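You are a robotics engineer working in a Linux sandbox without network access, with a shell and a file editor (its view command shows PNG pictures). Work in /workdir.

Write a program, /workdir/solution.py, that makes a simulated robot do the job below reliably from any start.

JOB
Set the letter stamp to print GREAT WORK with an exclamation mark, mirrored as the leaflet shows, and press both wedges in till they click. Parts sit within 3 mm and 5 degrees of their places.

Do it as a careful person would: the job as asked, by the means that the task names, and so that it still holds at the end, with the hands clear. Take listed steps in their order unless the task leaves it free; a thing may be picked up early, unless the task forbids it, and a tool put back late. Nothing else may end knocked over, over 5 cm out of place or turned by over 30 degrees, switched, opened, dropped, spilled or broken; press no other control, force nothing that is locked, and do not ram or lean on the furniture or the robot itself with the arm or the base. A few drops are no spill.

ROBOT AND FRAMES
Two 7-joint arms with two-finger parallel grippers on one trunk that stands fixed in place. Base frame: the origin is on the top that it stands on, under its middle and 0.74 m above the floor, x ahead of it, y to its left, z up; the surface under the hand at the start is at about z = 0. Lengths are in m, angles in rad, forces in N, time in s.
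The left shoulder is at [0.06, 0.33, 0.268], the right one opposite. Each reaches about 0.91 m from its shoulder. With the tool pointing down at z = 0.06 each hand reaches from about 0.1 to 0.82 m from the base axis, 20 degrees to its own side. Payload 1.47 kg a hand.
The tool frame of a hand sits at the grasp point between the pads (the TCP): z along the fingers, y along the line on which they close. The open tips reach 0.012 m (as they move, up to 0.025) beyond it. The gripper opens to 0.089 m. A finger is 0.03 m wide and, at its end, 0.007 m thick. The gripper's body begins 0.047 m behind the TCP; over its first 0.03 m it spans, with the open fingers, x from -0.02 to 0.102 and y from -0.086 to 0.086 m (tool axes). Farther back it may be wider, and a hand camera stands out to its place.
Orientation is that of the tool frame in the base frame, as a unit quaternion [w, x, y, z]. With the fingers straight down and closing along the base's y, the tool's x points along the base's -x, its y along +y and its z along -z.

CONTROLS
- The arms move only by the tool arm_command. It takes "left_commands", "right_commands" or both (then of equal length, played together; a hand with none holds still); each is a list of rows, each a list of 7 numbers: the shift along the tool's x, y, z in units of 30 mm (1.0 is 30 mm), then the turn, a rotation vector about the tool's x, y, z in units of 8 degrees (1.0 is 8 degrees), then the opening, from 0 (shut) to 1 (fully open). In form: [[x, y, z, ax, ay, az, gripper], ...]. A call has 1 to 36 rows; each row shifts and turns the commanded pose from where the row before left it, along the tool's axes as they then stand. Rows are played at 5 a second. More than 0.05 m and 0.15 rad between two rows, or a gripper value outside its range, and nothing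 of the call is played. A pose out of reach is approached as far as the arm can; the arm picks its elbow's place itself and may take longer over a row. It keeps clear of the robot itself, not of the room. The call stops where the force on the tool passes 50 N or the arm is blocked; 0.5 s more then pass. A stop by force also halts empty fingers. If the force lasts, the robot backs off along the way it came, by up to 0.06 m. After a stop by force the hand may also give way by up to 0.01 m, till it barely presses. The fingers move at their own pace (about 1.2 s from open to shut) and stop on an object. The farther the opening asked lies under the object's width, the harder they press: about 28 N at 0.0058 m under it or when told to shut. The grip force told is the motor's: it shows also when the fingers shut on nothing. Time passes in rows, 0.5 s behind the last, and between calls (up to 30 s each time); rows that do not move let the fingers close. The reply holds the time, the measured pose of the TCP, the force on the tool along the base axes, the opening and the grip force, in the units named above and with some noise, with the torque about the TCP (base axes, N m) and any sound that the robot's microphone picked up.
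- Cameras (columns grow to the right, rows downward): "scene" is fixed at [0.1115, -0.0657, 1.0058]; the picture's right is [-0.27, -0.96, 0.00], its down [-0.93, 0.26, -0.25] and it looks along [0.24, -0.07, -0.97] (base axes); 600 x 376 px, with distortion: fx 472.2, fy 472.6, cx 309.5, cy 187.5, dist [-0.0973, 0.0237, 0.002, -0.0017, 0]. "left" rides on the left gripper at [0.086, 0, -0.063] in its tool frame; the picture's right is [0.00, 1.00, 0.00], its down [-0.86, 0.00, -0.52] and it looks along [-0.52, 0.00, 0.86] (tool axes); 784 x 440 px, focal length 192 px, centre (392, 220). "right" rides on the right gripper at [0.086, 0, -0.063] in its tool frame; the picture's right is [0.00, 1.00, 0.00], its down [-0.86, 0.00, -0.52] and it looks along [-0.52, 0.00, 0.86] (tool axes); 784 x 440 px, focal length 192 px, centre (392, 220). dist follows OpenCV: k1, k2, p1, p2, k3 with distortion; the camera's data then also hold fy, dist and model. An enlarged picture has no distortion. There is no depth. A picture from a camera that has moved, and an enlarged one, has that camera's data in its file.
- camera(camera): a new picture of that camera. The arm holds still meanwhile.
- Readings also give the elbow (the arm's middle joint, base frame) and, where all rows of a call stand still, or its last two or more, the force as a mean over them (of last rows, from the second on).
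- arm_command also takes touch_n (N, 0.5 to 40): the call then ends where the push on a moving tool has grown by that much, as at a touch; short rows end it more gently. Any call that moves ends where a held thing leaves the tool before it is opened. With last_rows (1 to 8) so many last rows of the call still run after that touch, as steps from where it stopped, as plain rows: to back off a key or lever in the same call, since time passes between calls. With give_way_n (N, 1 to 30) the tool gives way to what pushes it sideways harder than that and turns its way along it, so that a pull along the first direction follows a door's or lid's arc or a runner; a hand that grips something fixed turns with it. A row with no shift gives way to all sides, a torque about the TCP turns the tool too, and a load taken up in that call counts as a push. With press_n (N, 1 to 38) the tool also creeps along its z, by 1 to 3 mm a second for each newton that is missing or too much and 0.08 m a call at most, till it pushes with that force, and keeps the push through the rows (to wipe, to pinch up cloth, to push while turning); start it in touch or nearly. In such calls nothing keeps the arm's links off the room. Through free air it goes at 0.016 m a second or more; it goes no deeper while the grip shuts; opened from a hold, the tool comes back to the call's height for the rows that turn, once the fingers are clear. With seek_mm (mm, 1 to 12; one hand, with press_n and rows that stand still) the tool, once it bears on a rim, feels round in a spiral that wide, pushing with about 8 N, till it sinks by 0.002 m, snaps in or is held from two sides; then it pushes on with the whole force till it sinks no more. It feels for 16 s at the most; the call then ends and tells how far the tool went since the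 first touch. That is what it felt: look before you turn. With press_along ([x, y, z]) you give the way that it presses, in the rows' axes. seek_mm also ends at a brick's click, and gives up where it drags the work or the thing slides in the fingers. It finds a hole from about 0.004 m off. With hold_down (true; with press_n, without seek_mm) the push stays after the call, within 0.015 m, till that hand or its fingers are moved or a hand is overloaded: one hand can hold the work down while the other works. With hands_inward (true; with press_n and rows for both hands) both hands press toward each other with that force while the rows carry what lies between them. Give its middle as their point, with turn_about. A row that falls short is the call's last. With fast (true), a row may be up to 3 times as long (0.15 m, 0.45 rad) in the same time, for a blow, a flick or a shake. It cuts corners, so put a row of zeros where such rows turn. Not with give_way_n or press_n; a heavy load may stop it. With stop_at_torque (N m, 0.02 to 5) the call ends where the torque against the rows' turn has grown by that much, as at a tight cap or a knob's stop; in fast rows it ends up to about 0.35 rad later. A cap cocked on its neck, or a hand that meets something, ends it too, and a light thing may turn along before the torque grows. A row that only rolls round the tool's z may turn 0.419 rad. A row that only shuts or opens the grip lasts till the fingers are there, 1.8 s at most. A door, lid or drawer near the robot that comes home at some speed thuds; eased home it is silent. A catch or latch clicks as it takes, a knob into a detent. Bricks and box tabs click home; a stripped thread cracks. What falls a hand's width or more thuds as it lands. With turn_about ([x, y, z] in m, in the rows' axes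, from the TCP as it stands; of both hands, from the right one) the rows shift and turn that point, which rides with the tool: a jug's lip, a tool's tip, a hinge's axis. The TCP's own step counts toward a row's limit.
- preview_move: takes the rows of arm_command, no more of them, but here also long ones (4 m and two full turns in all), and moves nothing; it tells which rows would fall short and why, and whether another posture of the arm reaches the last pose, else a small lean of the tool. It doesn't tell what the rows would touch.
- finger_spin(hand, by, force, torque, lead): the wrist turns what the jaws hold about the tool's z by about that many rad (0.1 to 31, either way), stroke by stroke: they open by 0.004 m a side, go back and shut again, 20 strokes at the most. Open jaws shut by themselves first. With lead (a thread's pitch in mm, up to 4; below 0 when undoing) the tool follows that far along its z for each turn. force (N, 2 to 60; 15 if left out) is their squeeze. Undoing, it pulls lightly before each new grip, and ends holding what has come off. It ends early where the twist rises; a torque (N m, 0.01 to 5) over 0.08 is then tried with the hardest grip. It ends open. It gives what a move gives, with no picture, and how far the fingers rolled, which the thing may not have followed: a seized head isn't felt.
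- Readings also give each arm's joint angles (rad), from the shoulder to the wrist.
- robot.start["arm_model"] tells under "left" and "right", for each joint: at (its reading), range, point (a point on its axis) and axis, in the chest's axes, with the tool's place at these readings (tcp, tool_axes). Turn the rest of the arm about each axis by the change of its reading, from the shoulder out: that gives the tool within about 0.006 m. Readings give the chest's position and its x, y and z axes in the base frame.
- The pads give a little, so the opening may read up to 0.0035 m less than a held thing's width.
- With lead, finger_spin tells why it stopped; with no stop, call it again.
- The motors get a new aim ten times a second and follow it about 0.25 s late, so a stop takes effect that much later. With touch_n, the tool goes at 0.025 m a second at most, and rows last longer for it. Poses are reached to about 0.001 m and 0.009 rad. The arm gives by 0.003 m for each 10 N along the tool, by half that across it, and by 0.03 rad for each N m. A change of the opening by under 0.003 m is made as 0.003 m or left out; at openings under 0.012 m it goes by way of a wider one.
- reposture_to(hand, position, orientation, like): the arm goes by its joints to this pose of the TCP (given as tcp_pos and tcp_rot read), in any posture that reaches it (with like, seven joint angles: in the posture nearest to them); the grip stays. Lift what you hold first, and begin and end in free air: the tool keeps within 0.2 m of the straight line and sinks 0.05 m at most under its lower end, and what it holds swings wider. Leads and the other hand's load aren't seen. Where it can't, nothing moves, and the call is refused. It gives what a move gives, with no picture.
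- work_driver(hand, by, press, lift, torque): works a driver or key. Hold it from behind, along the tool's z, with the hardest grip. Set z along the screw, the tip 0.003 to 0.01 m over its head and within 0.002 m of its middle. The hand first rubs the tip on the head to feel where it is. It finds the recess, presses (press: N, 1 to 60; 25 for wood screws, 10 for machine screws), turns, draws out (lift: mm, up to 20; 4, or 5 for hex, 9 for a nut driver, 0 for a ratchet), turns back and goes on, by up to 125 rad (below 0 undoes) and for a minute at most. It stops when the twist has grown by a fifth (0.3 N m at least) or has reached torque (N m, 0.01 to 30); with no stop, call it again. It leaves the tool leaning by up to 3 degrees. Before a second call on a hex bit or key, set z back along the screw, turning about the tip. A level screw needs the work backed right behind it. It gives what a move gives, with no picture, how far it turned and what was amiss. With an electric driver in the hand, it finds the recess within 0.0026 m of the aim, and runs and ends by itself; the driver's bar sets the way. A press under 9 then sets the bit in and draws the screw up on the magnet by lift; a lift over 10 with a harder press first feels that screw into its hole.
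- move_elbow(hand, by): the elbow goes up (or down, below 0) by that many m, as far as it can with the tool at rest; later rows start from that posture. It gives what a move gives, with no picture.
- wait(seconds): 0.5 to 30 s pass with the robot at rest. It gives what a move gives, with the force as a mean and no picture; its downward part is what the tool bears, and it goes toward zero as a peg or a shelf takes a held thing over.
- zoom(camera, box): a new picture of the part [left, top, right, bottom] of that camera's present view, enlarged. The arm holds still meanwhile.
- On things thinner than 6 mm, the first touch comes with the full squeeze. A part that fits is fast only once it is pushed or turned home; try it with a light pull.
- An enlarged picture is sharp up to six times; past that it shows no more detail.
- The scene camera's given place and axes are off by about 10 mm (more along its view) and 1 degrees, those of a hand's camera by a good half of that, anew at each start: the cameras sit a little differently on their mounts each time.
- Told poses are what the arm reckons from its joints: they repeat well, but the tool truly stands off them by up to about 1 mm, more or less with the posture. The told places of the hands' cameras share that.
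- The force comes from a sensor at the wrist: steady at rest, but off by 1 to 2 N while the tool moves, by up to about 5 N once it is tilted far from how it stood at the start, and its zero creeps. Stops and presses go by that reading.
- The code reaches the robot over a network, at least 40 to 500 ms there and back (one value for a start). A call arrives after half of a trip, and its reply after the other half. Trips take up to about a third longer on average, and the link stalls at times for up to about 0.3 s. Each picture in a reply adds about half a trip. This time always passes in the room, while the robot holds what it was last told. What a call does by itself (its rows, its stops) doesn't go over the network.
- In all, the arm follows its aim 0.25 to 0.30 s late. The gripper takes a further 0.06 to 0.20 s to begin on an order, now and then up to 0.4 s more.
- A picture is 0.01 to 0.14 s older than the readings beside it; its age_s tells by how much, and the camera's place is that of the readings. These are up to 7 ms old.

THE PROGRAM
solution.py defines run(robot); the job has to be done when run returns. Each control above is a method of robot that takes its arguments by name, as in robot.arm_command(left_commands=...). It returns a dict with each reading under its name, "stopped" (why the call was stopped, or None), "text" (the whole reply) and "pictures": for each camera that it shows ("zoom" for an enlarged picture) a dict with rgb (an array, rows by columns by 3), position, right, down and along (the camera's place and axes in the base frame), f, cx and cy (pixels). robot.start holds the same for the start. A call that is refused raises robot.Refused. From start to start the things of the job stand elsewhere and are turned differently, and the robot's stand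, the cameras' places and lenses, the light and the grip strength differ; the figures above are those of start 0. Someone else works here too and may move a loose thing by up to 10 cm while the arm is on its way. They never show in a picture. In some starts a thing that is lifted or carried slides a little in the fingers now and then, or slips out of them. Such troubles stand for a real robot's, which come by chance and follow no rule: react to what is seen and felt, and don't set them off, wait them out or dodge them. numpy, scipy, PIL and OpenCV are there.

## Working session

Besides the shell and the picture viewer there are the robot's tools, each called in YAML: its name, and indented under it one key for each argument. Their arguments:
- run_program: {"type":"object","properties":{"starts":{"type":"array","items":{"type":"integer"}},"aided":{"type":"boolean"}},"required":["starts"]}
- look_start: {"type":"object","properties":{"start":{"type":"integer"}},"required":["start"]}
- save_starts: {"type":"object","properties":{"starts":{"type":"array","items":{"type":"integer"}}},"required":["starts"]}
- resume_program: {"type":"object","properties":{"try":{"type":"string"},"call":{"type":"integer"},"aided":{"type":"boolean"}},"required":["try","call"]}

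Start 0 reads:
t: 0.0
left_tcp_pos: [0.4626, -0.0099, 0.3132]
left_tcp_rot: [0.0, 0.0, 1.0, 0.0]
left_contact_force: [0.0, 0.0, 0.0]
left_moment: [0.0, 0.0, 0.0]
left_width: 0.0888
left_finger_force: 0.1
left_joint angles: [0.49, 0.169, 0.236, 1.593, -0.04, 1.382, -2.412]
left_elbow: [0.1421, 0.2719, 0.5479]
right_tcp_pos: [0.3034, -0.4594, 0.2888]
right_tcp_rot: [-0.001, 0.0, 1.0, 0.0]
right_contact_force: [0.0, 0.0, 0.0]
right_moment: [0.0, 0.0, 0.0]
right_width: 0.0888
right_finger_force: 0.1
right_joint angles: [-0.974, -0.766, 0.349, 2.463, 0.241, 1.421, 2.388]
right_elbow: [-0.0189, -0.181, 0.513]
chest position: [-0.0, 0.0, 0.2681]
chest axes: [[1.0, 0.0004, 0.0], [-0.0004, 1.0, 0.0], [0.0, 0.0, 1.0]]
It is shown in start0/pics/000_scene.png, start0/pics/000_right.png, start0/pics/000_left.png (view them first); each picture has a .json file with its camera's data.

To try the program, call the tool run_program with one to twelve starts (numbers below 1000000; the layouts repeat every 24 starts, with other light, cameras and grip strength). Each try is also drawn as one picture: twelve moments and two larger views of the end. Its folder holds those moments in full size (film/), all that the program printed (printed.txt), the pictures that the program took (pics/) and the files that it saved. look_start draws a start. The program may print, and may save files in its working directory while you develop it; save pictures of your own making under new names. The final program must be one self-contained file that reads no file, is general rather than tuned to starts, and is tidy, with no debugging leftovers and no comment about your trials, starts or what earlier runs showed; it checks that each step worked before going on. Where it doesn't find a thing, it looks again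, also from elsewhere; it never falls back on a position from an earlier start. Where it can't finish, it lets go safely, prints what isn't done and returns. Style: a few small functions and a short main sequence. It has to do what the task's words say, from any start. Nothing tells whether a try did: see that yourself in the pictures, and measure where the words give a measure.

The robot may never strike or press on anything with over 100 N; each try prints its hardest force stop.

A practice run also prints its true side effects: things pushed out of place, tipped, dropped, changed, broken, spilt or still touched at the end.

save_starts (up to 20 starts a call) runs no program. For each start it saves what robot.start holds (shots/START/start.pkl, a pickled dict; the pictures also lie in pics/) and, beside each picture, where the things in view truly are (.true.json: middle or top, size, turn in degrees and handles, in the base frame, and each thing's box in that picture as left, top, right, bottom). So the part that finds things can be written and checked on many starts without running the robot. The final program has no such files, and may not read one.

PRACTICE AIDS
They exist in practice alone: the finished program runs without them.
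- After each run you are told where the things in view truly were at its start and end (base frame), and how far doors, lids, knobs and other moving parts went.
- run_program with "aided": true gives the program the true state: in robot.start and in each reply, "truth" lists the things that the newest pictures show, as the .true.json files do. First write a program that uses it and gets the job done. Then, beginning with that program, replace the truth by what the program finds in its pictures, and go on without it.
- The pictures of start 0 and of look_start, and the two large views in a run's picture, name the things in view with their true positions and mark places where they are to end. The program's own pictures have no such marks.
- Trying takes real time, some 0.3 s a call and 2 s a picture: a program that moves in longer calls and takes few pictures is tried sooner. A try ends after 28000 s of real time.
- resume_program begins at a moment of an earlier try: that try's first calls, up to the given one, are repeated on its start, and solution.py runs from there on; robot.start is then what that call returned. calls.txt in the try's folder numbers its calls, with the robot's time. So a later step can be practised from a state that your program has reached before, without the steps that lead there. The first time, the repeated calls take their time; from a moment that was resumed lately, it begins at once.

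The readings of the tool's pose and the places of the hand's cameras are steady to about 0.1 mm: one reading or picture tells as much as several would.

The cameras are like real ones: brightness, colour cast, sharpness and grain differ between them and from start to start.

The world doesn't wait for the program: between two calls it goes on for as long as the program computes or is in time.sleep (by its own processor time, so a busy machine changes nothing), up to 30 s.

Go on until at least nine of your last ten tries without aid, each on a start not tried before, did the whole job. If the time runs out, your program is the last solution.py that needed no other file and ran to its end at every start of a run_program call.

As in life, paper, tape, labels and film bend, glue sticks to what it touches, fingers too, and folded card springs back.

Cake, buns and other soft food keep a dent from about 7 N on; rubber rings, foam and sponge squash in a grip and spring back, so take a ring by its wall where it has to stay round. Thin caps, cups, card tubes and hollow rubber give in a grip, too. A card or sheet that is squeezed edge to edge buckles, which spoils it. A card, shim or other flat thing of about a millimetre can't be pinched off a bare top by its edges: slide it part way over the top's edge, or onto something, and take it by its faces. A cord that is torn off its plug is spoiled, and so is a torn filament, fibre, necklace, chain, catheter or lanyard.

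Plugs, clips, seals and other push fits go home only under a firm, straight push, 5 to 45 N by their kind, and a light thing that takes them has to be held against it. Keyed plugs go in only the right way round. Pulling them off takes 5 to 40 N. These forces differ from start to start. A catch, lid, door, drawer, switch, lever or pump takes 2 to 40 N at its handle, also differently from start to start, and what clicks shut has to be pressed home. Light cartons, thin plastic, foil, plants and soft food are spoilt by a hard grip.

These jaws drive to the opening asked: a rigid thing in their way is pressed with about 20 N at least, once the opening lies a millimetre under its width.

```bash
cd /workdir; ls -laR . | head -50; cat start0/pics/*.json; nproc; free -g; python3 -c "import cv2, numpy, scipy; print(cv2.__version__, numpy.__version__, scipy.__version__)"
```

```text
.:
total 16
drwxr-xr-x  4 agent agent 4096 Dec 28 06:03 .
drwxr-xr-x 22 root  root  4096 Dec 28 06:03 ..
drwxr-xr-x  2 agent agent 4096 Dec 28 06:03 pics
drwxr-xr-x  3 agent agent 4096 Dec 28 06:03 start0

./pics:
total 8
drwxr-xr-x 2 agent agent 4096 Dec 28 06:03 .
drwxr-xr-x 4 agent agent 4096 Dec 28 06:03 ..

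./start0:
total 12
drwxr-xr-x 3 agent agent 4096 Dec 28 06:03 .
drwxr-xr-x 4 agent agent 4096 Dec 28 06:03 ..
drwxr-xr-x 2 agent agent 4096 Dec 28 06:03 pics

./start0/pics:
total 1376
drwxr-xr-x 2 agent agent   4096 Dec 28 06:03 .
drwxr-xr-x 3 agent agent   4096 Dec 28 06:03 ..
-rw-r--r-- 1 agent agent    198 Jan  1  1970 000_left.json
-rw-r--r-- 1 agent agent 548690 Jan  1  1970 000_left.png
-rw-r--r-- 1 agent agent    197 Jan  1  1970 000_right.json
-rw-r--r-- 1 agent agent 492736 Jan  1  1970 000_right.png
-rw-r--r-- 1 agent agent    278 Jan  1  1970 000_scene.json
-rw-r--r-- 1 agent agent 343134 Jan  1  1970 000_scene.png
{"position": [0.3762, -0.0102, 0.3762], "right": [-0.0001, 1.0, -0.0008], "down": [0.8558, 0.0004, 0.5173], "along": [0.5173, -0.0006, -0.8558], "f": 192.4, "cx": 392.0, "cy": 220.0, "age_s": 0.096}{"position": [0.2176, -0.4589, 0.3514], "right": [-0.0003, 1.0, -0.001], "down": [0.8567, 0.0009, 0.5158], "along": [0.5158, -0.0007, -0.8567], "f": 192.4, "cx": 392.0, "cy": 220.0, "age_s": 0.102}{"position": [0.1115, -0.0657, 1.0058], "right": [-0.2718, -0.9624, 0.0], "down": [-0.9309, 0.2629, -0.2537], "along": [0.2442, -0.0689, -0.9673], "f": 472.2, "cx": 309.5, "cy": 187.5, "fy": 472.6, "dist": [-0.0973, 0.0237, 0.002, -0.0017, 0], "model": "radial", "age_s": 0.098}2
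               total        used        free      shared  buff/cache   available
Mem:               3           0           3           0           0           3
Swap:              0           0           0
4.12.0 2.3.5 1.16.1
```

View /workdir/start0/pics/000_scene.png

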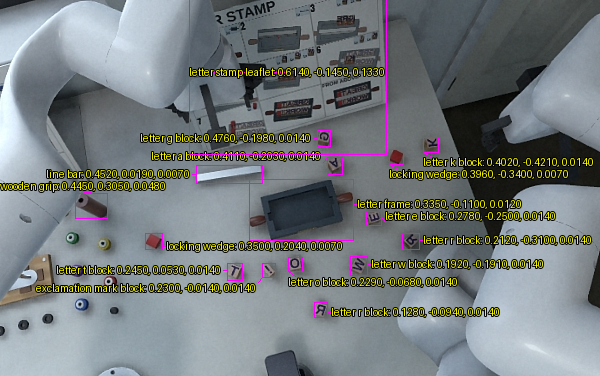

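View /workdir/start0/pics/000_left.png

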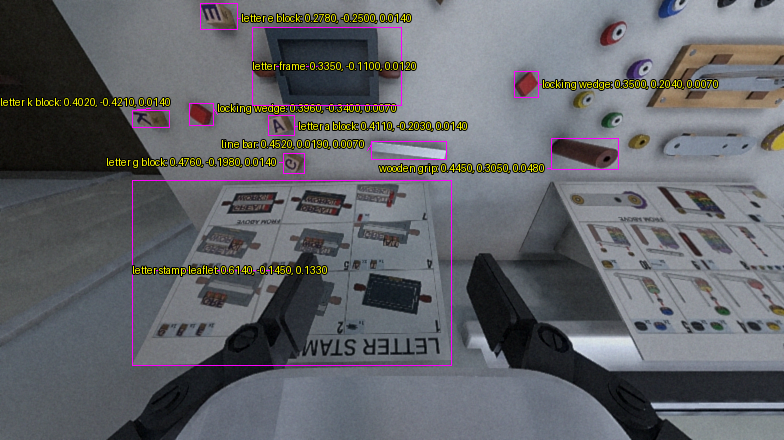

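View /workdir/start0/pics/000_right.png

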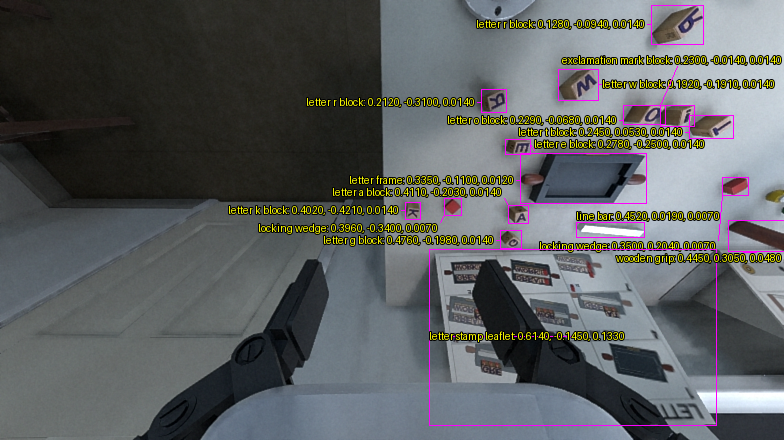

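save_starts:
  starts: [0,1,2,3,4,5,6,7,8,9,10,11]

```text
shots/0: start.pkl, pics/000_scene.true.json, pics/000_right.true.json, pics/000_left.true.json
shots/1: start.pkl, pics/000_scene.true.json, pics/000_right.true.json, pics/000_left.true.json
shots/2: start.pkl, pics/000_scene.true.json, pics/000_right.true.json, pics/000_left.true.json
shots/3: start.pkl, pics/000_scene.true.json, pics/000_right.true.json, pics/000_left.true.json
shots/4: start.pkl, pics/000_scene.true.json, pics/000_right.true.json, pics/000_left.true.json
shots/5: start.pkl, pics/000_scene.true.json, pics/000_right.true.json, pics/000_left.true.json
shots/6: start.pkl, pics/000_scene.true.json, pics/000_right.true.json, pics/000_left.true.json
shots/7: start.pkl, pics/000_scene.true.json, pics/000_right.true.json, pics/000_left.true.json
shots/8: start.pkl, pics/000_scene.true.json, pics/000_right.true.json, pics/000_left.true.json
shots/9: start.pkl, pics/000_scene.true.json, pics/000_right.true.json, pics/000_left.true.json
shots/10: start.pkl, pics/000_scene.true.json, pics/000_right.true.json, pics/000_left.true.json
shots/11: start.pkl, pics/000_scene.true.json, pics/000_right.true.json, pics/000_left.true.json
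```

```bash
cd /workdir; ls -R shots | head -40; cat shots/0/pics/*scene*.true.json; python3 -c "
import pickle
d=pickle.load(open('shots/0/start.pkl','rb'))
for k,v in d.items():
    if k!='pictures': print(k, v)
"
```

```text
shots:
0
1
10
11
2
3
4
5
6
7
8
9

shots/0:
pics
start.pkl

shots/0/pics:
000_left.json
000_left.png
000_left.true.json
000_right.json
000_right.png
000_right.true.json
000_scene.json
000_scene.png
000_scene.true.json

shots/1:
pics
start.pkl

shots/1/pics:
000_left.json
000_left.png
000_left.true.json
000_right.json
000_right.png
000_right.true.json
{"time_s": 0.0, "things": [{"name": "line bar", "centre": [0.452, 0.019, 0.007], "size": [0.139, 0.016, 0.014], "yaw": 84.0, "tilt": 0, "foot_top_z": [0.0, 0.014], "box": [196, 165, 262, 183]}, {"name": "letter g block", "centre": [0.476, -0.198, 0.014], "size": [0.024, 0.024, 0.028], "yaw": -30.0, "tilt": 0, "foot_top_z": [0.0, 0.028], "box": [317, 130, 330, 146]}, {"name": "letter r block", "centre": [0.128, -0.094, 0.014], "size": [0.021, 0.024, 0.028], "yaw": -123.0, "tilt": 0, "foot_top_z": [0.0, 0.028], "box": [314, 302, 327, 317]}, {"name": "letter e block", "centre": [0.278, -0.25, 0.014], "size": [0.019, 0.024, 0.028], "yaw": -177.0, "tilt": 0, "foot_top_z": [0.0, 0.028], "box": [366, 211, 381, 225]}, {"name": "letter a block", "centre": [0.411, -0.203, 0.014], "size": [0.024, 0.024, 0.028], "yaw": 104.0, "tilt": 0, "foot_top_z": [0.0, 0.028], "box": [327, 157, 342, 174]}, {"name": "letter t block", "centre": [0.245, 0.053, 0.014], "size": [0.021, 0.024, 0.028], "yaw": -126.0, "tilt": 0, "foot_top_z": [0.0, 0.028], "box": [227, 263, 242, 280]}, {"name": "letter w block", "centre": [0.192, -0.191, 0.014], "size": [0.028, 0.024, 0.028], "yaw": -43.0, "tilt": 0, "foot_top_z": [0.0, 0.028], "box":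 [350, 256, 367, 275]}, {"name": "letter o block", "centre": [0.229, -0.068, 0.014], "size": [0.023, 0.024, 0.028], "yaw": -94.0, "tilt": 0, "foot_top_z": [0.0, 0.028], "box": [288, 257, 302, 271]}, {"name": "letter r block", "centre": [0.212, -0.31, 0.014], "size": [0.021, 0.024, 0.028], "yaw": 27.0, "tilt": 0, "foot_top_z": [0.0, 0.028], "box": [402, 233, 419, 249]}, {"name": "letter k block", "centre": [0.402, -0.421, 0.014], "size": [0.022, 0.024, 0.028], "yaw": 172.0, "tilt": 0, "foot_top_z": [0.0, 0.028], "box": [423, 137, 438, 152]}, {"name": "exclamation mark block", "centre": [0.23, -0.014, 0.014], "size": [0.015, 0.024, 0.028], "yaw": -63.0, "tilt": 0, "foot_top_z": [0.0, 0.028], "box": [262, 263, 275, 277]}, {"name": "locking wedge", "centre": [0.35, 0.204, 0.007], "size": [0.014, 0.024, 0.024], "yaw": 139.0, "tilt": 90, "foot_top_z": [0.0, 0.014], "box": [145, 233, 162, 249]}, {"name": "locking wedge", "centre": [0.396, -0.34, 0.007], "size": [0.014, 0.024, 0.024], "yaw": -130.0, "tilt": 90, "foot_top_z": [0.0, 0.014], "box": [389, 149, 403, 164]}, {"name": "letter stamp leaflet", "centre": [0.614, -0.145, 0.133], "size": [0.42, 0.193, 0.265], "yaw": -88.0, "tilt": 0, "foot_top_z": [0.0, 0.265], "box": [189, -14, 386, 154]}, {"name": "letter frame", "centre": [0.335, -0.11, 0.012], "size": [0.221, 0.09, 0.024], "yaw": -90.0, "tilt": 0, "foot_top_z": [0.0, 0.024], "box": [249, 179, 353, 240]}, {"name": "wooden grip", "centre": [0.445, 0.305, 0.048], "size": [0.03, 0.03, 0.096], "yaw": -90.0, "tilt": 0, "foot_top_z": [0.0, 0.096], "box": [75, 193, 107, 218]}]}stopped None
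text t: 0.0
left_tcp_pos: [0.4626, -0.0099, 0.3132]
left_tcp_rot: [0.0, 0.0, 1.0, 0.0]
left_contact_force: [0.0, 0.0, 0.0]
left_moment: [0.0, 0.0, 0.0]
left_width: 0.0888
left_finger_force: 0.1
left_joint angles: [0.49, 0.169, 0.236, 1.593, -0.04, 1.382, -2.412]
left_elbow: [0.1421, 0.2719, 0.5479]
right_tcp_pos: [0.3034, -0.4594, 0.2888]
right_tcp_rot: [-0.001, 0.0, 1.0, 0.0]
right_contact_force: [0.0, 0.0, 0.0]
right_moment: [0.0, 0.0, 0.0]
right_width: 0.0888
right_finger_force: 0.1
right_joint angles: [-0.974, -0.766, 0.349, 2.463, 0.241, 1.421, 2.388]
right_elbow: [-0.0189, -0.181, 0.513]
chest position: [-0.0, 0.0, 0.2681]
chest axes: [[1.0, 0.0004, 0.0], [-0.0004, 1.0, 0.0], [0.0, 0.0, 1.0]]
t 0.0
left_tcp_pos [0.4626, -0.0099, 0.3132]
left_tcp_rot [0.0, 0.0, 1.0, 0.0]
left_contact_force [0.0, 0.0, 0.0]
left_moment [0.0, 0.0, 0.0]
left_width 0.0888
left_finger_force 0.1
left_joint angles [0.49, 0.169, 0.236, 1.593, -0.04, 1.382, -2.412]
left_elbow [0.1421, 0.2719, 0.5479]
right_tcp_pos [0.3034, -0.4594, 0.2888]
right_tcp_rot [-0.001, 0.0, 1.0, 0.0]
right_contact_force [0.0, 0.0, 0.0]
right_moment [0.0, 0.0, 0.0]
right_width 0.0888
right_finger_force 0.1
right_joint angles [-0.974, -0.766, 0.349, 2.463, 0.241, 1.421, 2.388]
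right_elbow [-0.0189, -0.181, 0.513]
chest position [-0.0, 0.0, 0.2681]
chest axes [[1.0, 0.0004, 0.0], [-0.0004, 1.0, 0.0], [0.0, 0.0, 1.0]]
arm_model {'left': {'at': [0.48974, 0.16982, 0.23562, 1.59436, -0.04049, 1.38248, -2.41187], 'range': [[-3.05433, 3.05433], [-2.02458, 2.05949], [-3.05433, 3.05433], [-0.05236, 3.15905], [-3.05433, 3.05433], [-1.65806, 3.10669], [-3.05433, 3.05433]], 'point': [[0.06, 0.33, 0.0], [0.06, 0.33, 0.0], [0.1037, 0.3067, 0.2888], [0.1423, 0.2722, 0.2802], [0.406, 0.0406, 0.292], [0.406, 0.0406, 0.292], [0.4627, -0.01, 0.195]], 'axis': [[0.0, 0.0, -1.0], [0.4704, 0.8825, 0.0], [-0.1491, 0.0795, -0.9856], [0.6604, 0.7499, -0.0394], [-0.7323, 0.6547, 0.1875], [0.6666, 0.7455, 0.0003], [0.0, -0.0003, 1.0]], 'slides': [False, False, False, False, False, False, False], 'tcp': [0.4627, -0.0099, 0.0452], 'tool_axes': [[-1.0, -0.0001, 0.0], [-0.0001, 1.0, 0.0003], [0.0, 0.0003, -1.0]]}, 'right': {'at': [-0.97407, -0.7669, 0.34976, 2.46301, 0.24155, 1.42035, 2.38674], 'range': [[-3.05433, 3.05433], [-2.02458, 2.05949], [-3.05433, 3.05433], [-0.05236, 3.15905], [-3.05433, 3.05433], [-1.65806, 3.10669], [-3.05433, 3.05433]], 'point': [[0.06, -0.33, 0.0], [0.06, -0.33, 0.0], [-0.0543, -0.1618, 0.211], [-0.0194, -0.1811, 0.2452], [0.2483, -0.4073, 0.2678], [0.2483, -0.4073, 0.2678], [0.3034, -0.4593, 0.1707]], 'axis': [[0.0, 0.0, 1.0], [0.8272, 0.562, 0.0], [-0.39, 0.574, 0.7201], [0.6385, 0.732, -0.2377], [0.7201, -0.6772, -0.1513], [0.6849, 0.7286, -0.0013], [-0.0019, 0.0001, -1.0]], 'slides': [False, False, False, False, False, False, False], 'tcp': [0.3032, -0.4593, 0.0209], 'tool_axes': [[-1.0, -0.0003, 0.0019], [-0.0003, 1.0, 0.0001], [-0.0019, 0.0001, -1.0]]}}
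```

```bash
cd /workdir; mkdir -p v; python3 -c "
import cv2, numpy as np
ims=[cv2.imread(f'shots/{i}/pics/000_scene.png') for i in range(12)]
cv2.imwrite('v/m1.png', np.vstack([np.hstack(ims[i:i+3]) for i in range(0,12,3)]))
"
python3 - <<'E'
import json
for s in range(12):
    d=json.load(open(f'/workdir/shots/{s}/pics/000_scene.true.json'))
    print(s, json.load(open(f'/workdir/shots/{s}/pics/000_scene.json'))['position'])
    for t in d['things']: print('   ',t['name'],t['centre'],t['size'],t['yaw'],t['tilt'])
    if s>2: break
E
```

```text
0 [0.1115, -0.0657, 1.0058]
    line bar [0.452, 0.019, 0.007] [0.139, 0.016, 0.014] 84.0 0
    letter g block [0.476, -0.198, 0.014] [0.024, 0.024, 0.028] -30.0 0
    letter r block [0.128, -0.094, 0.014] [0.021, 0.024, 0.028] -123.0 0
    letter e block [0.278, -0.25, 0.014] [0.019, 0.024, 0.028] -177.0 0
    letter a block [0.411, -0.203, 0.014] [0.024, 0.024, 0.028] 104.0 0
    letter t block [0.245, 0.053, 0.014] [0.021, 0.024, 0.028] -126.0 0
    letter w block [0.192, -0.191, 0.014] [0.028, 0.024, 0.028] -43.0 0
    letter o block [0.229, -0.068, 0.014] [0.023, 0.024, 0.028] -94.0 0
    letter r block [0.212, -0.31, 0.014] [0.021, 0.024, 0.028] 27.0 0
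    letter k block [0.402, -0.421, 0.014] [0.022, 0.024, 0.028] 172.0 0
    exclamation mark block [0.23, -0.014, 0.014] [0.015, 0.024, 0.028] -63.0 0
    locking wedge [0.35, 0.204, 0.007] [0.014, 0.024, 0.024] 139.0 90
    locking wedge [0.396, -0.34, 0.007] [0.014, 0.024, 0.024] -130.0 90
    letter stamp leaflet [0.614, -0.145, 0.133] [0.42, 0.193, 0.265] -88.0 0
    letter frame [0.335, -0.11, 0.012] [0.221, 0.09, 0.024] -90.0 0
    wooden grip [0.445, 0.305, 0.048] [0.03, 0.03, 0.096] -90.0 0
1 [0.0539, -0.2091, 1.0075]
    line bar [0.434, -0.102, 0.007] [0.139, 0.016, 0.014] 94.0 0
    letter g block [0.37, -0.199, 0.014] [0.024, 0.024, 0.028] 157.0 0
    letter r block [0.193, -0.102, 0.014] [0.021, 0.024, 0.028] -59.0 0
    letter e block [0.399, -0.324, 0.014] [0.019, 0.024, 0.028] 130.0 0
    letter a block [0.298, -0.006, 0.014] [0.024, 0.024, 0.028] -172.0 0
    letter t block [0.184, -0.156, 0.014] [0.021, 0.024, 0.028] -159.0 0
    letter w block [0.129, 0.042, 0.014] [0.028, 0.024, 0.028] -173.0 0
    letter o block [0.276, 0.051, 0.014] [0.023, 0.024, 0.028] 45.0 0
    letter r block [0.463, -0.41, 0.014] [0.021, 0.024, 0.028] -162.0 0
    letter k block [0.305, -0.335, 0.014] [0.022, 0.024, 0.028] -48.0 0
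    exclamation mark block [0.375, -0.017, 0.014] [0.015, 0.024, 0.028] -57.0 0
    locking wedge [0.049, 0.064, 0.007] [0.014, 0.024, 0.024] -90.0 90
    locking wedge [0.114, -0.163, 0.007] [0.014, 0.024, 0.024] -111.0 90
    letter stamp leaflet [0.561, -0.155, 0.133] [0.42, 0.193, 0.265] -90.0 0
    letter frame [0.285, -0.16, 0.012] [0.221, 0.09, 0.024] -90.0 0
    wooden grip [0.395, 0.255, 0.048] [0.03, 0.03, 0.096] -90.0 0
2 [-0.0349, -0.0478, 0.9157]
    line bar [0.416, 0.081, 0.007] [0.139, 0.016, 0.014] 57.0 0
    letter g block [0.272, -0.377, 0.014] [0.024, 0.024, 0.028] -154.0 0
    letter r block [0.241, -0.198, 0.014] [0.021, 0.024, 0.028] 31.0 0
    letter e block [0.337, -0.324, 0.014] [0.019, 0.024, 0.028] -48.0 0
    letter a block [0.235, -0.309, 0.014] [0.024, 0.024, 0.028] 140.0 0
    letter t block [0.285, 0.067, 0.014] [0.021, 0.024, 0.028] -72.0 0
    letter w block [0.21, 0.09, 0.014] [0.028, 0.024, 0.028] -66.0 0
    letter o block [0.2, 0.15, 0.014] [0.023, 0.024, 0.028] -49.0 0
    letter r block [0.12, -0.22, 0.014] [0.021, 0.024, 0.028] 141.0 0
    letter k block [0.234, -0.057, 0.014] [0.022, 0.024, 0.028] -113.0 0
    exclamation mark block [0.284, -0.259, 0.014] [0.015, 0.024, 0.028] -88.0 0
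    locking wedge [0.244, -0.147, 0.007] [0.014, 0.024, 0.024] -66.0 90
    locking wedge [0.15, -0.123, 0.007] [0.014, 0.024, 0.024] 10.0 90
    letter frame [0.335, -0.11, 0.012] [0.221, 0.09, 0.024] -90.0 0
    letter stamp leaflet [0.609, -0.11, 0.133] [0.42, 0.193, 0.265] -90.0 0
    wooden grip [0.445, 0.305, 0.048] [0.03, 0.03, 0.096] -90.0 0
3 [-0.06, 0.0179, 0.9857]
    line bar [0.361, 0.147, 0.007] [0.139, 0.016, 0.014] 173.0 0
    letter g block [0.41, 0.074, 0.014] [0.024, 0.024, 0.028] 63.0 0
    letter r block [0.097, 0.081, 0.014] [0.021, 0.024, 0.028] -28.0 0
    letter e block [0.167, -0.2, 0.014] [0.019, 0.024, 0.028] -122.0 0
    letter a block [0.387, -0.033, 0.014] [0.024, 0.024, 0.028] -67.0 0
    letter t block [0.254, 0.221, 0.014] [0.021, 0.024, 0.028] 22.0 0
    letter w block [0.309, -0.259, 0.014] [0.028, 0.024, 0.028] 121.0 0
    letter o block [0.366, -0.182, 0.014] [0.023, 0.024, 0.028] -56.0 0
    letter r block [0.171, -0.093, 0.014] [0.021, 0.024, 0.028] 73.0 0
    letter k block [0.24, -0.28, 0.014] [0.022, 0.024, 0.028] -35.0 0
    exclamation mark block [0.199, -0.142, 0.014] [0.015, 0.024, 0.028] 36.0 0
    locking wedge [0.168, 0.03, 0.007] [0.014, 0.024, 0.024] -150.0 90
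    locking wedge [0.273, -0.395, 0.007] [0.014, 0.024, 0.024] 39.0 90
    letter stamp leaflet [0.57, -0.052, 0.133] [0.42, 0.193, 0.265] -91.0 0
    letter frame [0.285, -0.06, 0.012] [0.221, 0.09, 0.024] -90.0 0
```

View /workdir/v/m1.png

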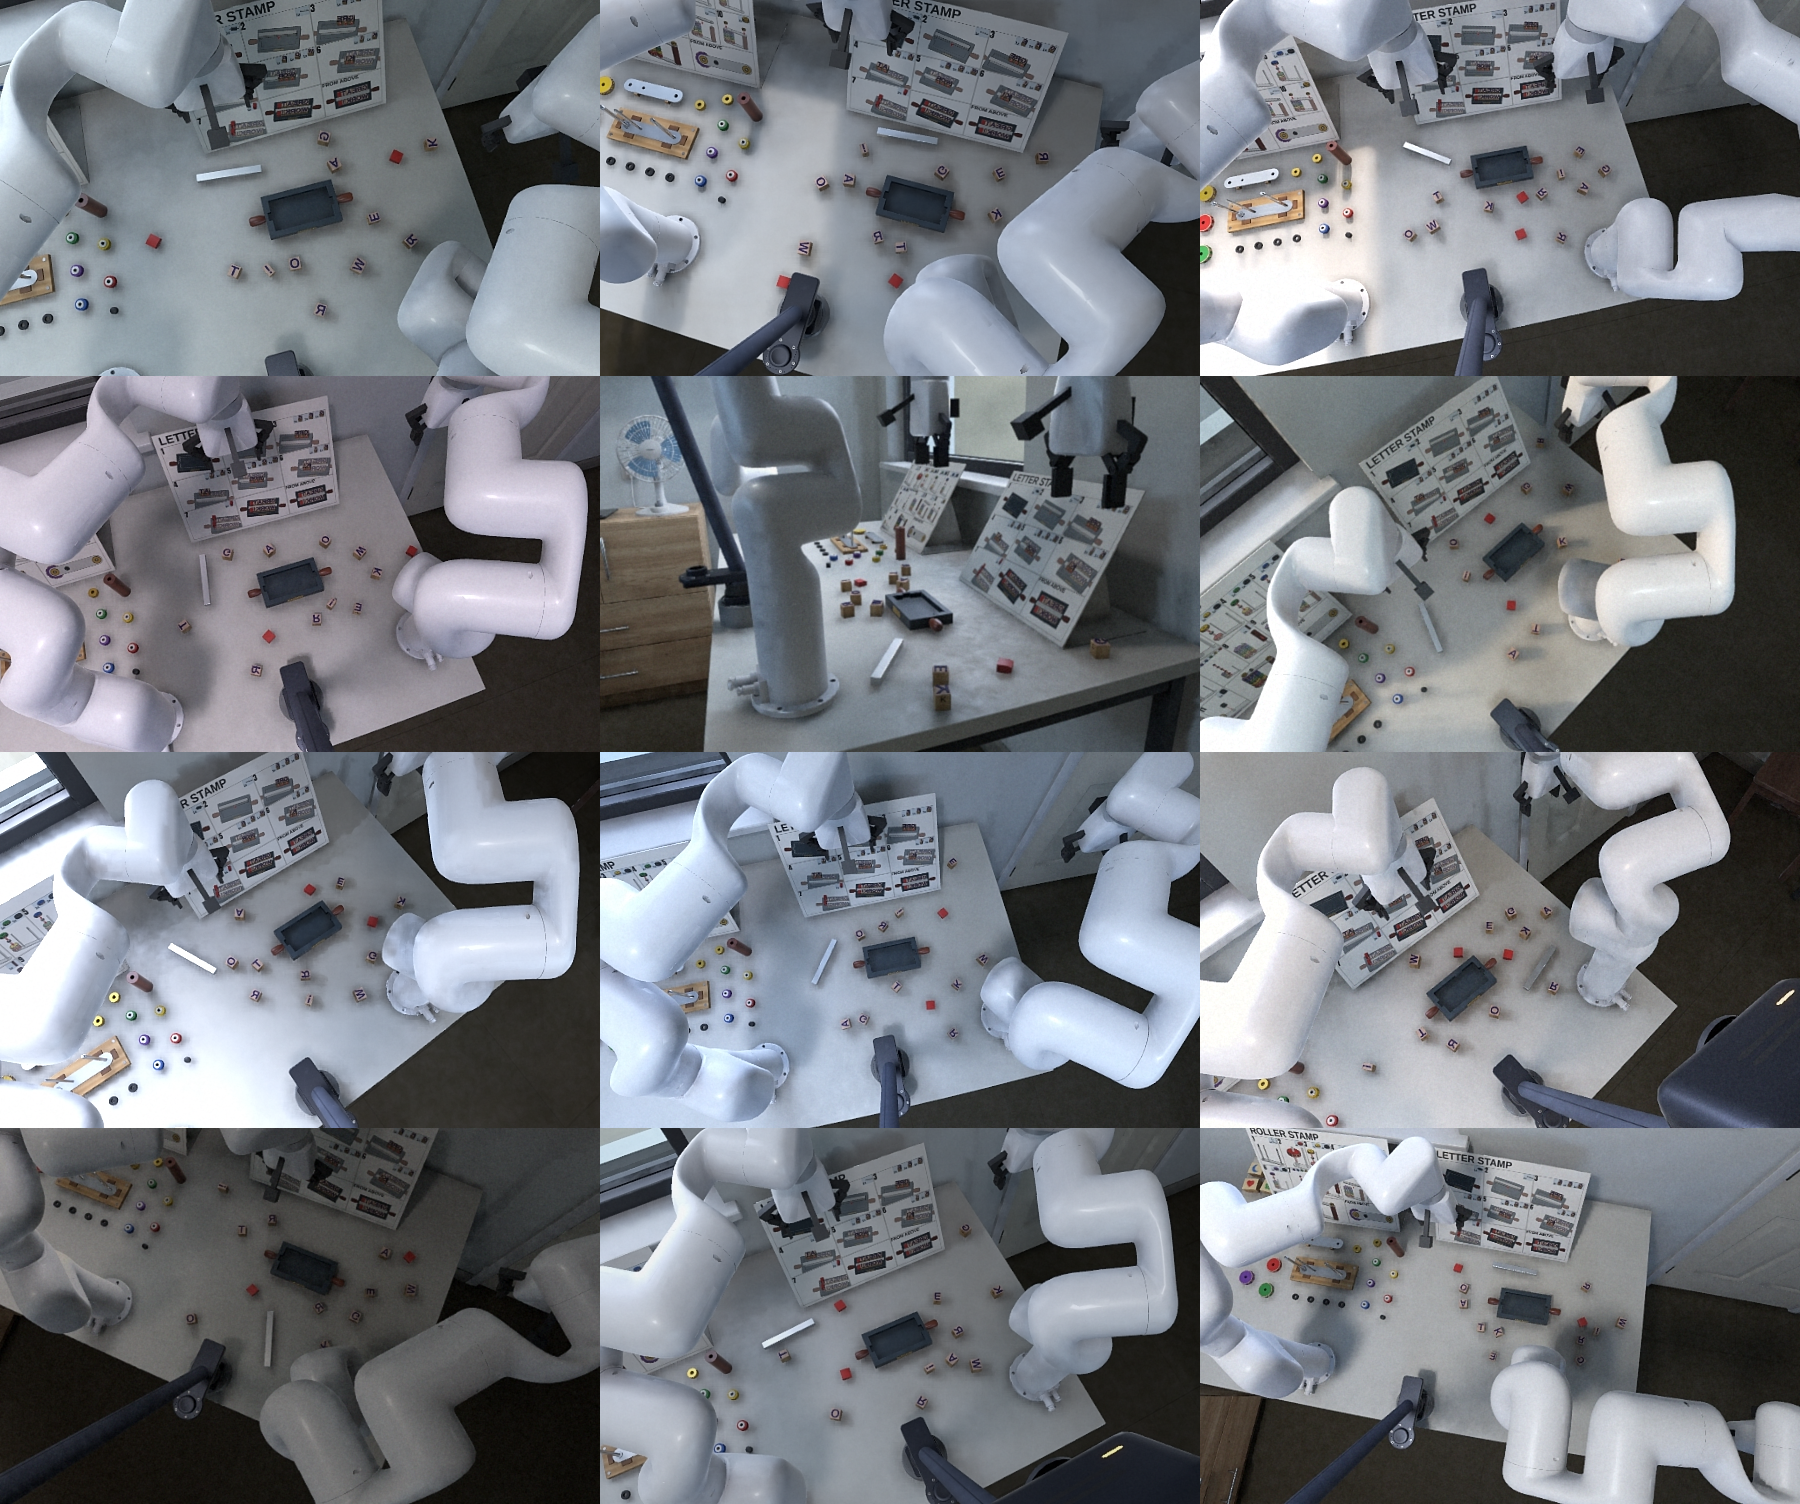

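```bash
cd /workdir; cat > lib0.py <<'E'
import numpy as np, cv2, pickle
from scipy.spatial.transform import Rotation as Rot

def rotq(q): return Rot.from_quat([q[1],q[2],q[3],q[0]])
DOWN = Rot.from_matrix(np.diag([-1.,1,-1]))
def down(yaw=0, pitch=0):
    return Rot.from_euler('z',yaw,degrees=True)*Rot.from_euler('y',-pitch,degrees=True)*DOWN

class Arm:
    def __init__(s, robot, hand):
        s.r=robot; s.h=hand; s.upd(robot.start); s.g=1.0
    def upd(s,d):
        s.d=d; s.p=np.array(d[s.h+'_tcp_pos']); s.R=rotq(d[s.h+'_tcp_rot'])
    def rows(s,p,R,g,step=0.045,ang=0.14):
        p=np.array(p,float); rv=(s.R.inv()*R).as_rotvec()
        n=int(max(1,np.ceil(np.linalg.norm(p-s.p)/step),np.ceil(np.linalg.norm(rv)/ang)))
        rows=[]
        for i in range(n):
            Ri=s.R*Rot.from_rotvec(rv*i/n)
            rows.append(list(Ri.inv().apply((p-s.p)/n)/0.03)+list(np.degrees(rv/n)/8)+[g])
        return rows
    def go(s,p,R=None,g=None,step=0.045,extra=0,**k):
        if R is None: R=s.R
        if g is not None: s.g=g
        rows=s.rows(p,R,s.g,step)+[[0]*6+[s.g]]*extra
        for i in range(0,len(rows),36):
            d=s.r.arm_command(**{s.h+'_commands':rows[i:i+36]},**k); s.upd(d)
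        print(s.h,'go',np.round(p,4),'->',s.p,'err',np.round(np.degrees((s.R.inv()*R).magnitude()),2),d['stopped'],d[s.h+'_contact_force'],d[s.h+'_width'],d[s.h+'_joint angles'],'t',d['t'])
        return d
E
cat lib0.py > solution.py; cat >> solution.py <<'E'

def run(robot):
    L=Arm(robot,'left'); R=Arm(robot,'right')
    print(robot.start.get('truth'))
    L.go([0.40,0.15,0.33],down(0,0))
    d=R.go([0.40,-0.145,0.28],down(0,55))
    print(d['text']); print(d.keys())
    d=robot.camera(camera='right'); print(d['text'], d.keys())
    for box in ([230,0,550,200],[230,0,390,100],[390,0,550,100],[230,100,390,200],[390,100,550,200]):
        d=robot.zoom(camera='right',box=box)
        print(d['text'], {k:(v if k!='rgb' else v.shape) for k,v in d['pictures']['zoom'].items()})
E
```

```text
(no output)
```

run_program:
  starts: [0]
  aided: true

```text
start 0: the program ran to its end; ended at 6 s after 8 calls; force stops 0; side effects: none; picture: runs/002_start0/film.png
truly, at the start (base frame, m): line bar middle [0.452, 0.019, 0.007], turned 84.0 degrees; letter g block middle [0.476, -0.198, 0.014], turned -30.0 degrees; letter r block middle [0.128, -0.094, 0.014], turned -123.0 degrees; letter e block middle [0.278, -0.25, 0.014], turned -177.0 degrees; letter a block middle [0.411, -0.203, 0.014], turned 104.0 degrees; letter t block middle [0.245, 0.053, 0.014], turned -126.0 degrees; letter w block middle [0.192, -0.191, 0.014], turned -43.0 degrees; letter o block middle [0.229, -0.068, 0.014], turned -94.0 degrees; letter r block middle [0.212, -0.31, 0.014], turned 27.0 degrees; letter k block middle [0.402, -0.421, 0.014], turned 172.0 degrees; exclamation mark block middle [0.23, -0.014, 0.014], turned -63.0 degrees; locking wedge middle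 [0.35, 0.204, 0.007], turned 139.0 degrees; locking wedge middle [0.396, -0.34, 0.007], turned -130.0 degrees; letter stamp leaflet middle [0.614, -0.145, 0.133], turned -88.0 degrees; letter frame middle [0.335, -0.11, 0.012], turned -90.0 degrees; wooden grip middle [0.445, 0.305, 0.048], turned -90.0 degrees
truly, at the end (base frame, m): line bar middle [0.452, 0.019, 0.007], turned 84.0 degrees; letter g block middle [0.476, -0.198, 0.014], turned -30.0 degrees; letter r block middle [0.128, -0.094, 0.014], turned -123.0 degrees; letter e block middle [0.278, -0.25, 0.014], turned -177.0 degrees; letter a block middle [0.411, -0.203, 0.014], turned 104.0 degrees; letter t block middle [0.245, 0.053, 0.014], turned -126.0 degrees; letter o block middle [0.229, -0.068, 0.014], turned -94.0 degrees; letter r block middle [0.212, -0.31, 0.014], turned 27.0 degrees; letter k block middle [0.402, -0.421, 0.014], turned 172.0 degrees; exclamation mark block middle [0.23, -0.014, 0.014], turned -63.0 degrees; locking wedge middle [0.35, 0.204, 0.007], turned 139.0 degrees; locking wedge middle [0.396, -0.34, 0.007], turned -130.0 degrees; letter frame middle [0.335, -0.11, 0.012], turned -90.0 degrees; letter stamp leaflet middle [0.614, -0.145, 0.133], turned -88.0 degrees; wooden grip middle [0.445, 0.305, 0.048], turned -90.0 degrees; yellow ink roller middle [0.37, 0.305, 0.01], turned -90.0 degrees
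bow: [0.0179, 0.34, 0.5631]
right_tcp_pos: [0.3993, -0.1446, 0.2799]
right_tcp_rot: [0.46, 0.003, 0.888, -0.002]
right_contact_force: [0.6, -0.5, 0.0]
right_moment: [0.05, 0.03, 0.07]
right_width: 0.0888
right_finger_force: 0.1
right_joint angles: [-0.431, -1.59, 1.173, 2.805, 1.33, 0.768, 2.983]
right_elbow: [-0.186, -0.164, 0.2829]
right joints allow a turn about the tool's z of: [0.0, -6.283]
chest position: [-0.0, 0.0, 0.2681]
chest axes: [[1.0, 0.0, 0.0], [0.0, 1.0, 0.0], [0.0, 0.0, 1.0]]
dict_keys(['stopped', 'text', 't', 'left_tcp_pos', 'left_tcp_rot', 'left_contact_force', 'left_moment', 'left_width', 'left_finger_force', 'left_joint angles', 'left_elbow', 'right_tcp_pos', 'right_tcp_rot', 'right_contact_force', 'right_moment', 'right_width', 'right_finger_force', 'right_joint angles', 'right_elbow', "right joints allow a turn about the tool's z of", 'chest position', 'chest axes', 'truth', 'pictures'])
taken dict_keys(['stopped', 'text', 'taken', 'truth', 'pictures'])
2.20 times; it has an f, cx and cy of its own {'position': array([ 0.2984, -0.1443,  0.2449]), 'right': array([ 0.0035,  1.    , -0.0014]), 'down': array([0.0698, 0.0012, 0.9975]), 'along': array([ 0.9975, -0.0035, -0.0698]), 'f': 423.4, 'cx': 396.4, 'cy': 484.0, 'age_s': 0.123, 'rgb': (440, 784, 3)}
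4.40 times; it has an f, cx and cy of its own {'position': array([ 0.2984, -0.1444,  0.2448]), 'right': array([ 0.0036,  1.    , -0.0012]), 'down': array([0.07  , 0.001 , 0.9975]), 'along': array([ 0.9975, -0.0036, -0.07  ]), 'f': 846.8, 'cx': 752.8, 'cy': 968.0, 'age_s': 0.112, 'rgb': (440, 784, 3)}
4.40 times; it has an f, cx and cy of its own {'position': array([ 0.2984, -0.1444,  0.2448]), 'right': array([ 0.0036,  1.    , -0.0012]), 'down': array([0.0702, 0.001 , 0.9975]), 'along': array([ 0.9975, -0.0036, -0.0702]), 'f': 846.8, 'cx': 48.8, 'cy': 968.0, 'age_s': 0.102, 'rgb': (440, 784, 3)}
4.40 times; it has an f, cx and cy of its own {'position': array([ 0.2984, -0.1443,  0.2448]), 'right': array([ 0.0036,  1.    , -0.0013]), 'down': array([0.0702, 0.0011, 0.9975]), 'along': array([ 0.9975, -0.0036, -0.0702]), 'f': 846.8, 'cx': 752.8, 'cy': 528.0, 'age_s': 0.115, 'rgb': (440, 784, 3)}
4.40 times; it has an f, cx and cy of its own {'position': array([ 0.2984, -0.1443,  0.2448]), 'right': array([ 0.0036,  1.    , -0.0013]), 'down': array([0.0701, 0.0011, 0.9975]), 'along': array([ 0.9975, -0.0036, -0.0701]), 'f': 846.8, 'cx': 48.8, 'cy': 528.0, 'age_s': 0.117, 'rgb': (440, 784, 3)}
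```

```bash
cd /workdir; ls -R runs/002_start0; cut -c1-400 runs/002_start0/printed.txt | head -30; cat runs/002_start0/calls.txt | cut -c1-300
```

```text
runs/002_start0:
calls.txt
film
film.png
pics
printed.txt
solution.py

runs/002_start0/film:
00_0s.png
01_0s.png
02_0s.png
03_5s.png
04_5s.png
05_5s.png
06_5s.png
07_5s.png
08_5s.png
09_6s.png
10_6s.png
11_6s.png

runs/002_start0/pics:
000_left.json
000_left.png
000_right.json
000_right.png
000_scene.json
000_scene.png
003_right.json
003_right.png
004_zoom.json
004_zoom.png
006_zoom.json
006_zoom.png
007_zoom.json
007_zoom.png
008_zoom.json
008_zoom.png
009_zoom.json
009_zoom.png
[{'name': 'line bar', 'centre': [0.452, 0.019, 0.007], 'size': [0.139, 0.016, 0.014], 'yaw': 84.0, 'tilt': 0, 'foot_top_z': [0.0, 0.014]}, {'name': 'letter g block', 'centre': [0.476, -0.198, 0.014], 'size': [0.024, 0.024, 0.028], 'yaw': -30.0, 'tilt': 0, 'foot_top_z': [0.0, 0.028]}, {'name': 'letter r block', 'centre': [0.128, -0.094, 0.014], 'size': [0.021, 0.024, 0.028], 'yaw': -123.0, 'tilt': 
left go [0.4  0.15 0.33] -> [0.4002 0.1501 0.33  ] err 0.0 None [-0.1, -0.2, -0.3] 0.0888 [0.367, -0.319, 0.101, 2.07, 0.031, 1.389, -2.684] t 2.3
right go [ 0.4   -0.145  0.28 ] -> [ 0.3993 -0.1446  0.2799] err 0.47 None [0.6, -0.5, 0.0] 0.0888 [-0.431, -1.59, 1.173, 2.805, 1.33, 0.768, 2.983] t 4.6
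t: 4.6
left_tcp_pos: [0.4003, 0.1499, 0.3301]
left_tcp_rot: [0.0, 0.0, 1.0, 0.0]
left_contact_force: [-0.1, -0.3, -0.2]
left_moment: [0.04, -0.01, 0.0]
left_width: 0.0888
left_finger_force: 0.0
left_joint angles: [0.368, -0.319, 0.101, 2.07, 0.031, 1.389, -2.684]
left_elbow: [0.0179, 0.34, 0.5631]
right_tcp_pos: [0.3993, -0.1446, 0.2799]
right_tcp_rot: [0.46, 0.003, 0.888, -0.002]
right_contact_force: [0.6, -0.5, 0.0]
right_moment: [0.05, 0.03, 0.07]
right_width: 0.0888
right_finger_force: 0.1
right_joint angles: [-0.431, -1.59, 1.173, 2.805, 1.33, 0.768, 2.983]
right_elbow: [-0.186, -0.164, 0.2829]
right joints allow a turn about the tool's z of: [0.0, -6.283]
chest position: [-0.0, 0.0, 0.2681]
chest axes: [[1.0, 0.0, 0.0], [0.0, 1.0, 0.0], [0.0, 0.0, 1.0]]
dict_keys(['stopped', 'text', 't', 'left_tcp_pos', 'left_tcp_rot', 'left_contact_force', 'left_moment', 'left_width', 'left_finger_force', 'left_joint angles', 'left_elbow', 'right_tcp_pos', 'right_tcp_rot', 'right_contact_force', 'right_moment', 'right_width', 'right_finger_force', 'right_joint angles', 'right_elbow', "right joints allow a turn about the tool's z of", 'chest position', 'chest axe
taken dict_keys(['stopped', 'text', 'taken', 'truth', 'pictures'])
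2.20 times; it has an f, cx and cy of its own {'position': array([ 0.2984, -0.1443,  0.2449]), 'right': array([ 0.0035,  1.    , -0.0014]), 'down': array([0.0698, 0.0012, 0.9975]), 'along': array([ 0.9975, -0.0035, -0.0698]), 'f': 423.4, 'cx': 396.4, 'cy': 484.0, 'age_s': 0.123, 'rgb': (440, 784, 3)}
4.40 times; it has an f, cx and cy of its own {'position': array([ 0.2984, -0.1444,  0.2448]), 'right': array([ 0.0036,  1.    , -0.0012]), 'down': array([0.07  , 0.001 , 0.9975]), 'along': array([ 0.9975, -0.0036, -0.07  ]), 'f': 846.8, 'cx': 752.8, 'cy': 968.0, 'age_s': 0.112, 'rgb': (440, 784, 3)}
4.40 times; it has an f, cx and cy of its own {'position': array([ 0.2984, -0.1444,  0.2448]), 'right': array([ 0.0036,  1.    , -0.0012]), 'down': array([0.0702, 0.001 , 0.9975]), 'along': array([ 0.9975, -0.0036, -0.0702]), 'f': 846.8, 'cx': 48.8, 'cy': 968.0, 'age_s': 0.102, 'rgb': (440, 784, 3)}
4.40 times; it has an f, cx and cy of its own {'position': array([ 0.2984, -0.1443,  0.2448]), 'right': array([ 0.0036,  1.    , -0.0013]), 'down': array([0.0702, 0.0011, 0.9975]), 'along': array([ 0.9975, -0.0036, -0.0702]), 'f': 846.8, 'cx': 752.8, 'cy': 528.0, 'age_s': 0.115, 'rgb': (440, 784, 3)}
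4.40 times; it has an f, cx and cy of its own {'position': array([ 0.2984, -0.1443,  0.2448]), 'right': array([ 0.0036,  1.    , -0.0013]), 'down': array([0.0701, 0.0011, 0.9975]), 'along': array([ 0.9975, -0.0036, -0.0701]), 'f': 846.8, 'cx': 48.8, 'cy': 528.0, 'age_s': 0.117, 'rgb': (440, 784, 3)}
1 2.3 s arm_command
2 4.6 s arm_command
3 4.8 s camera
4 5.0 s zoom
5 5.3 s zoom
6 5.6 s zoom
7 5.9 s zoom
8 6.2 s zoom
```

View /workdir/runs/002_start0/film.png

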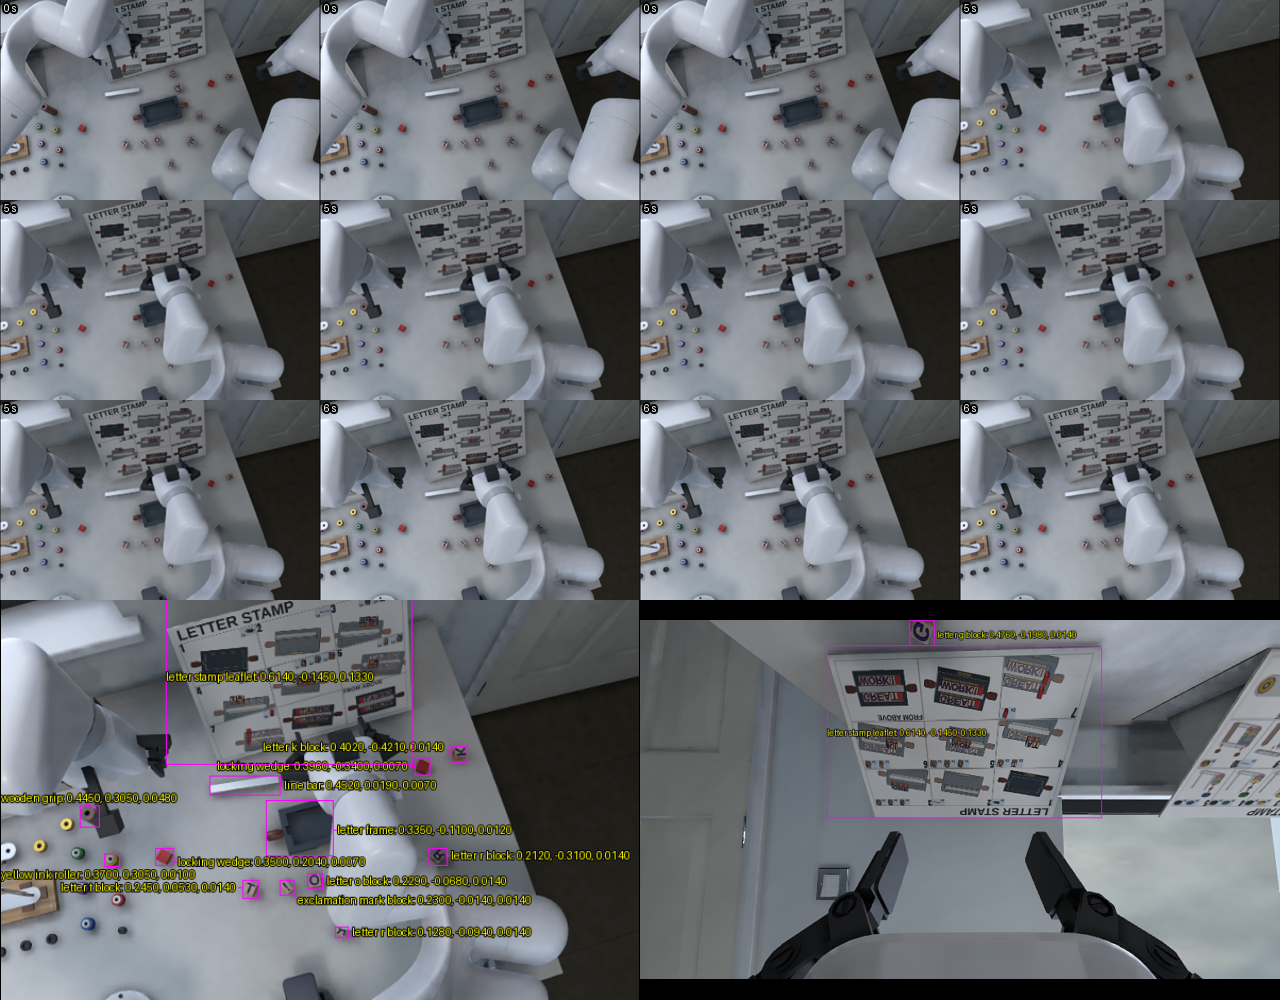

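```bash
cd /workdir; python3 -c "
import cv2, numpy as np
p='runs/002_start0/pics/'
a=[cv2.imread(p+f'00{i}_zoom.png')[:,40:-40] for i in (6,7,8,9)]
im=np.vstack([np.hstack(a[:2]),np.hstack(a[2:])])[::-1,::-1]
im=cv2.resize(im,None,fx=1.4,fy=1.4,interpolation=cv2.INTER_CUBIC)
cv2.imwrite('v/leaf.png',np.clip(im*1.5,0,255))
"
```

```text
[ WARN:0@0.155] global loadsave.cpp:1063 imwrite_ Unsupported depth image for selected encoder is fallbacked to CV_8U.
```

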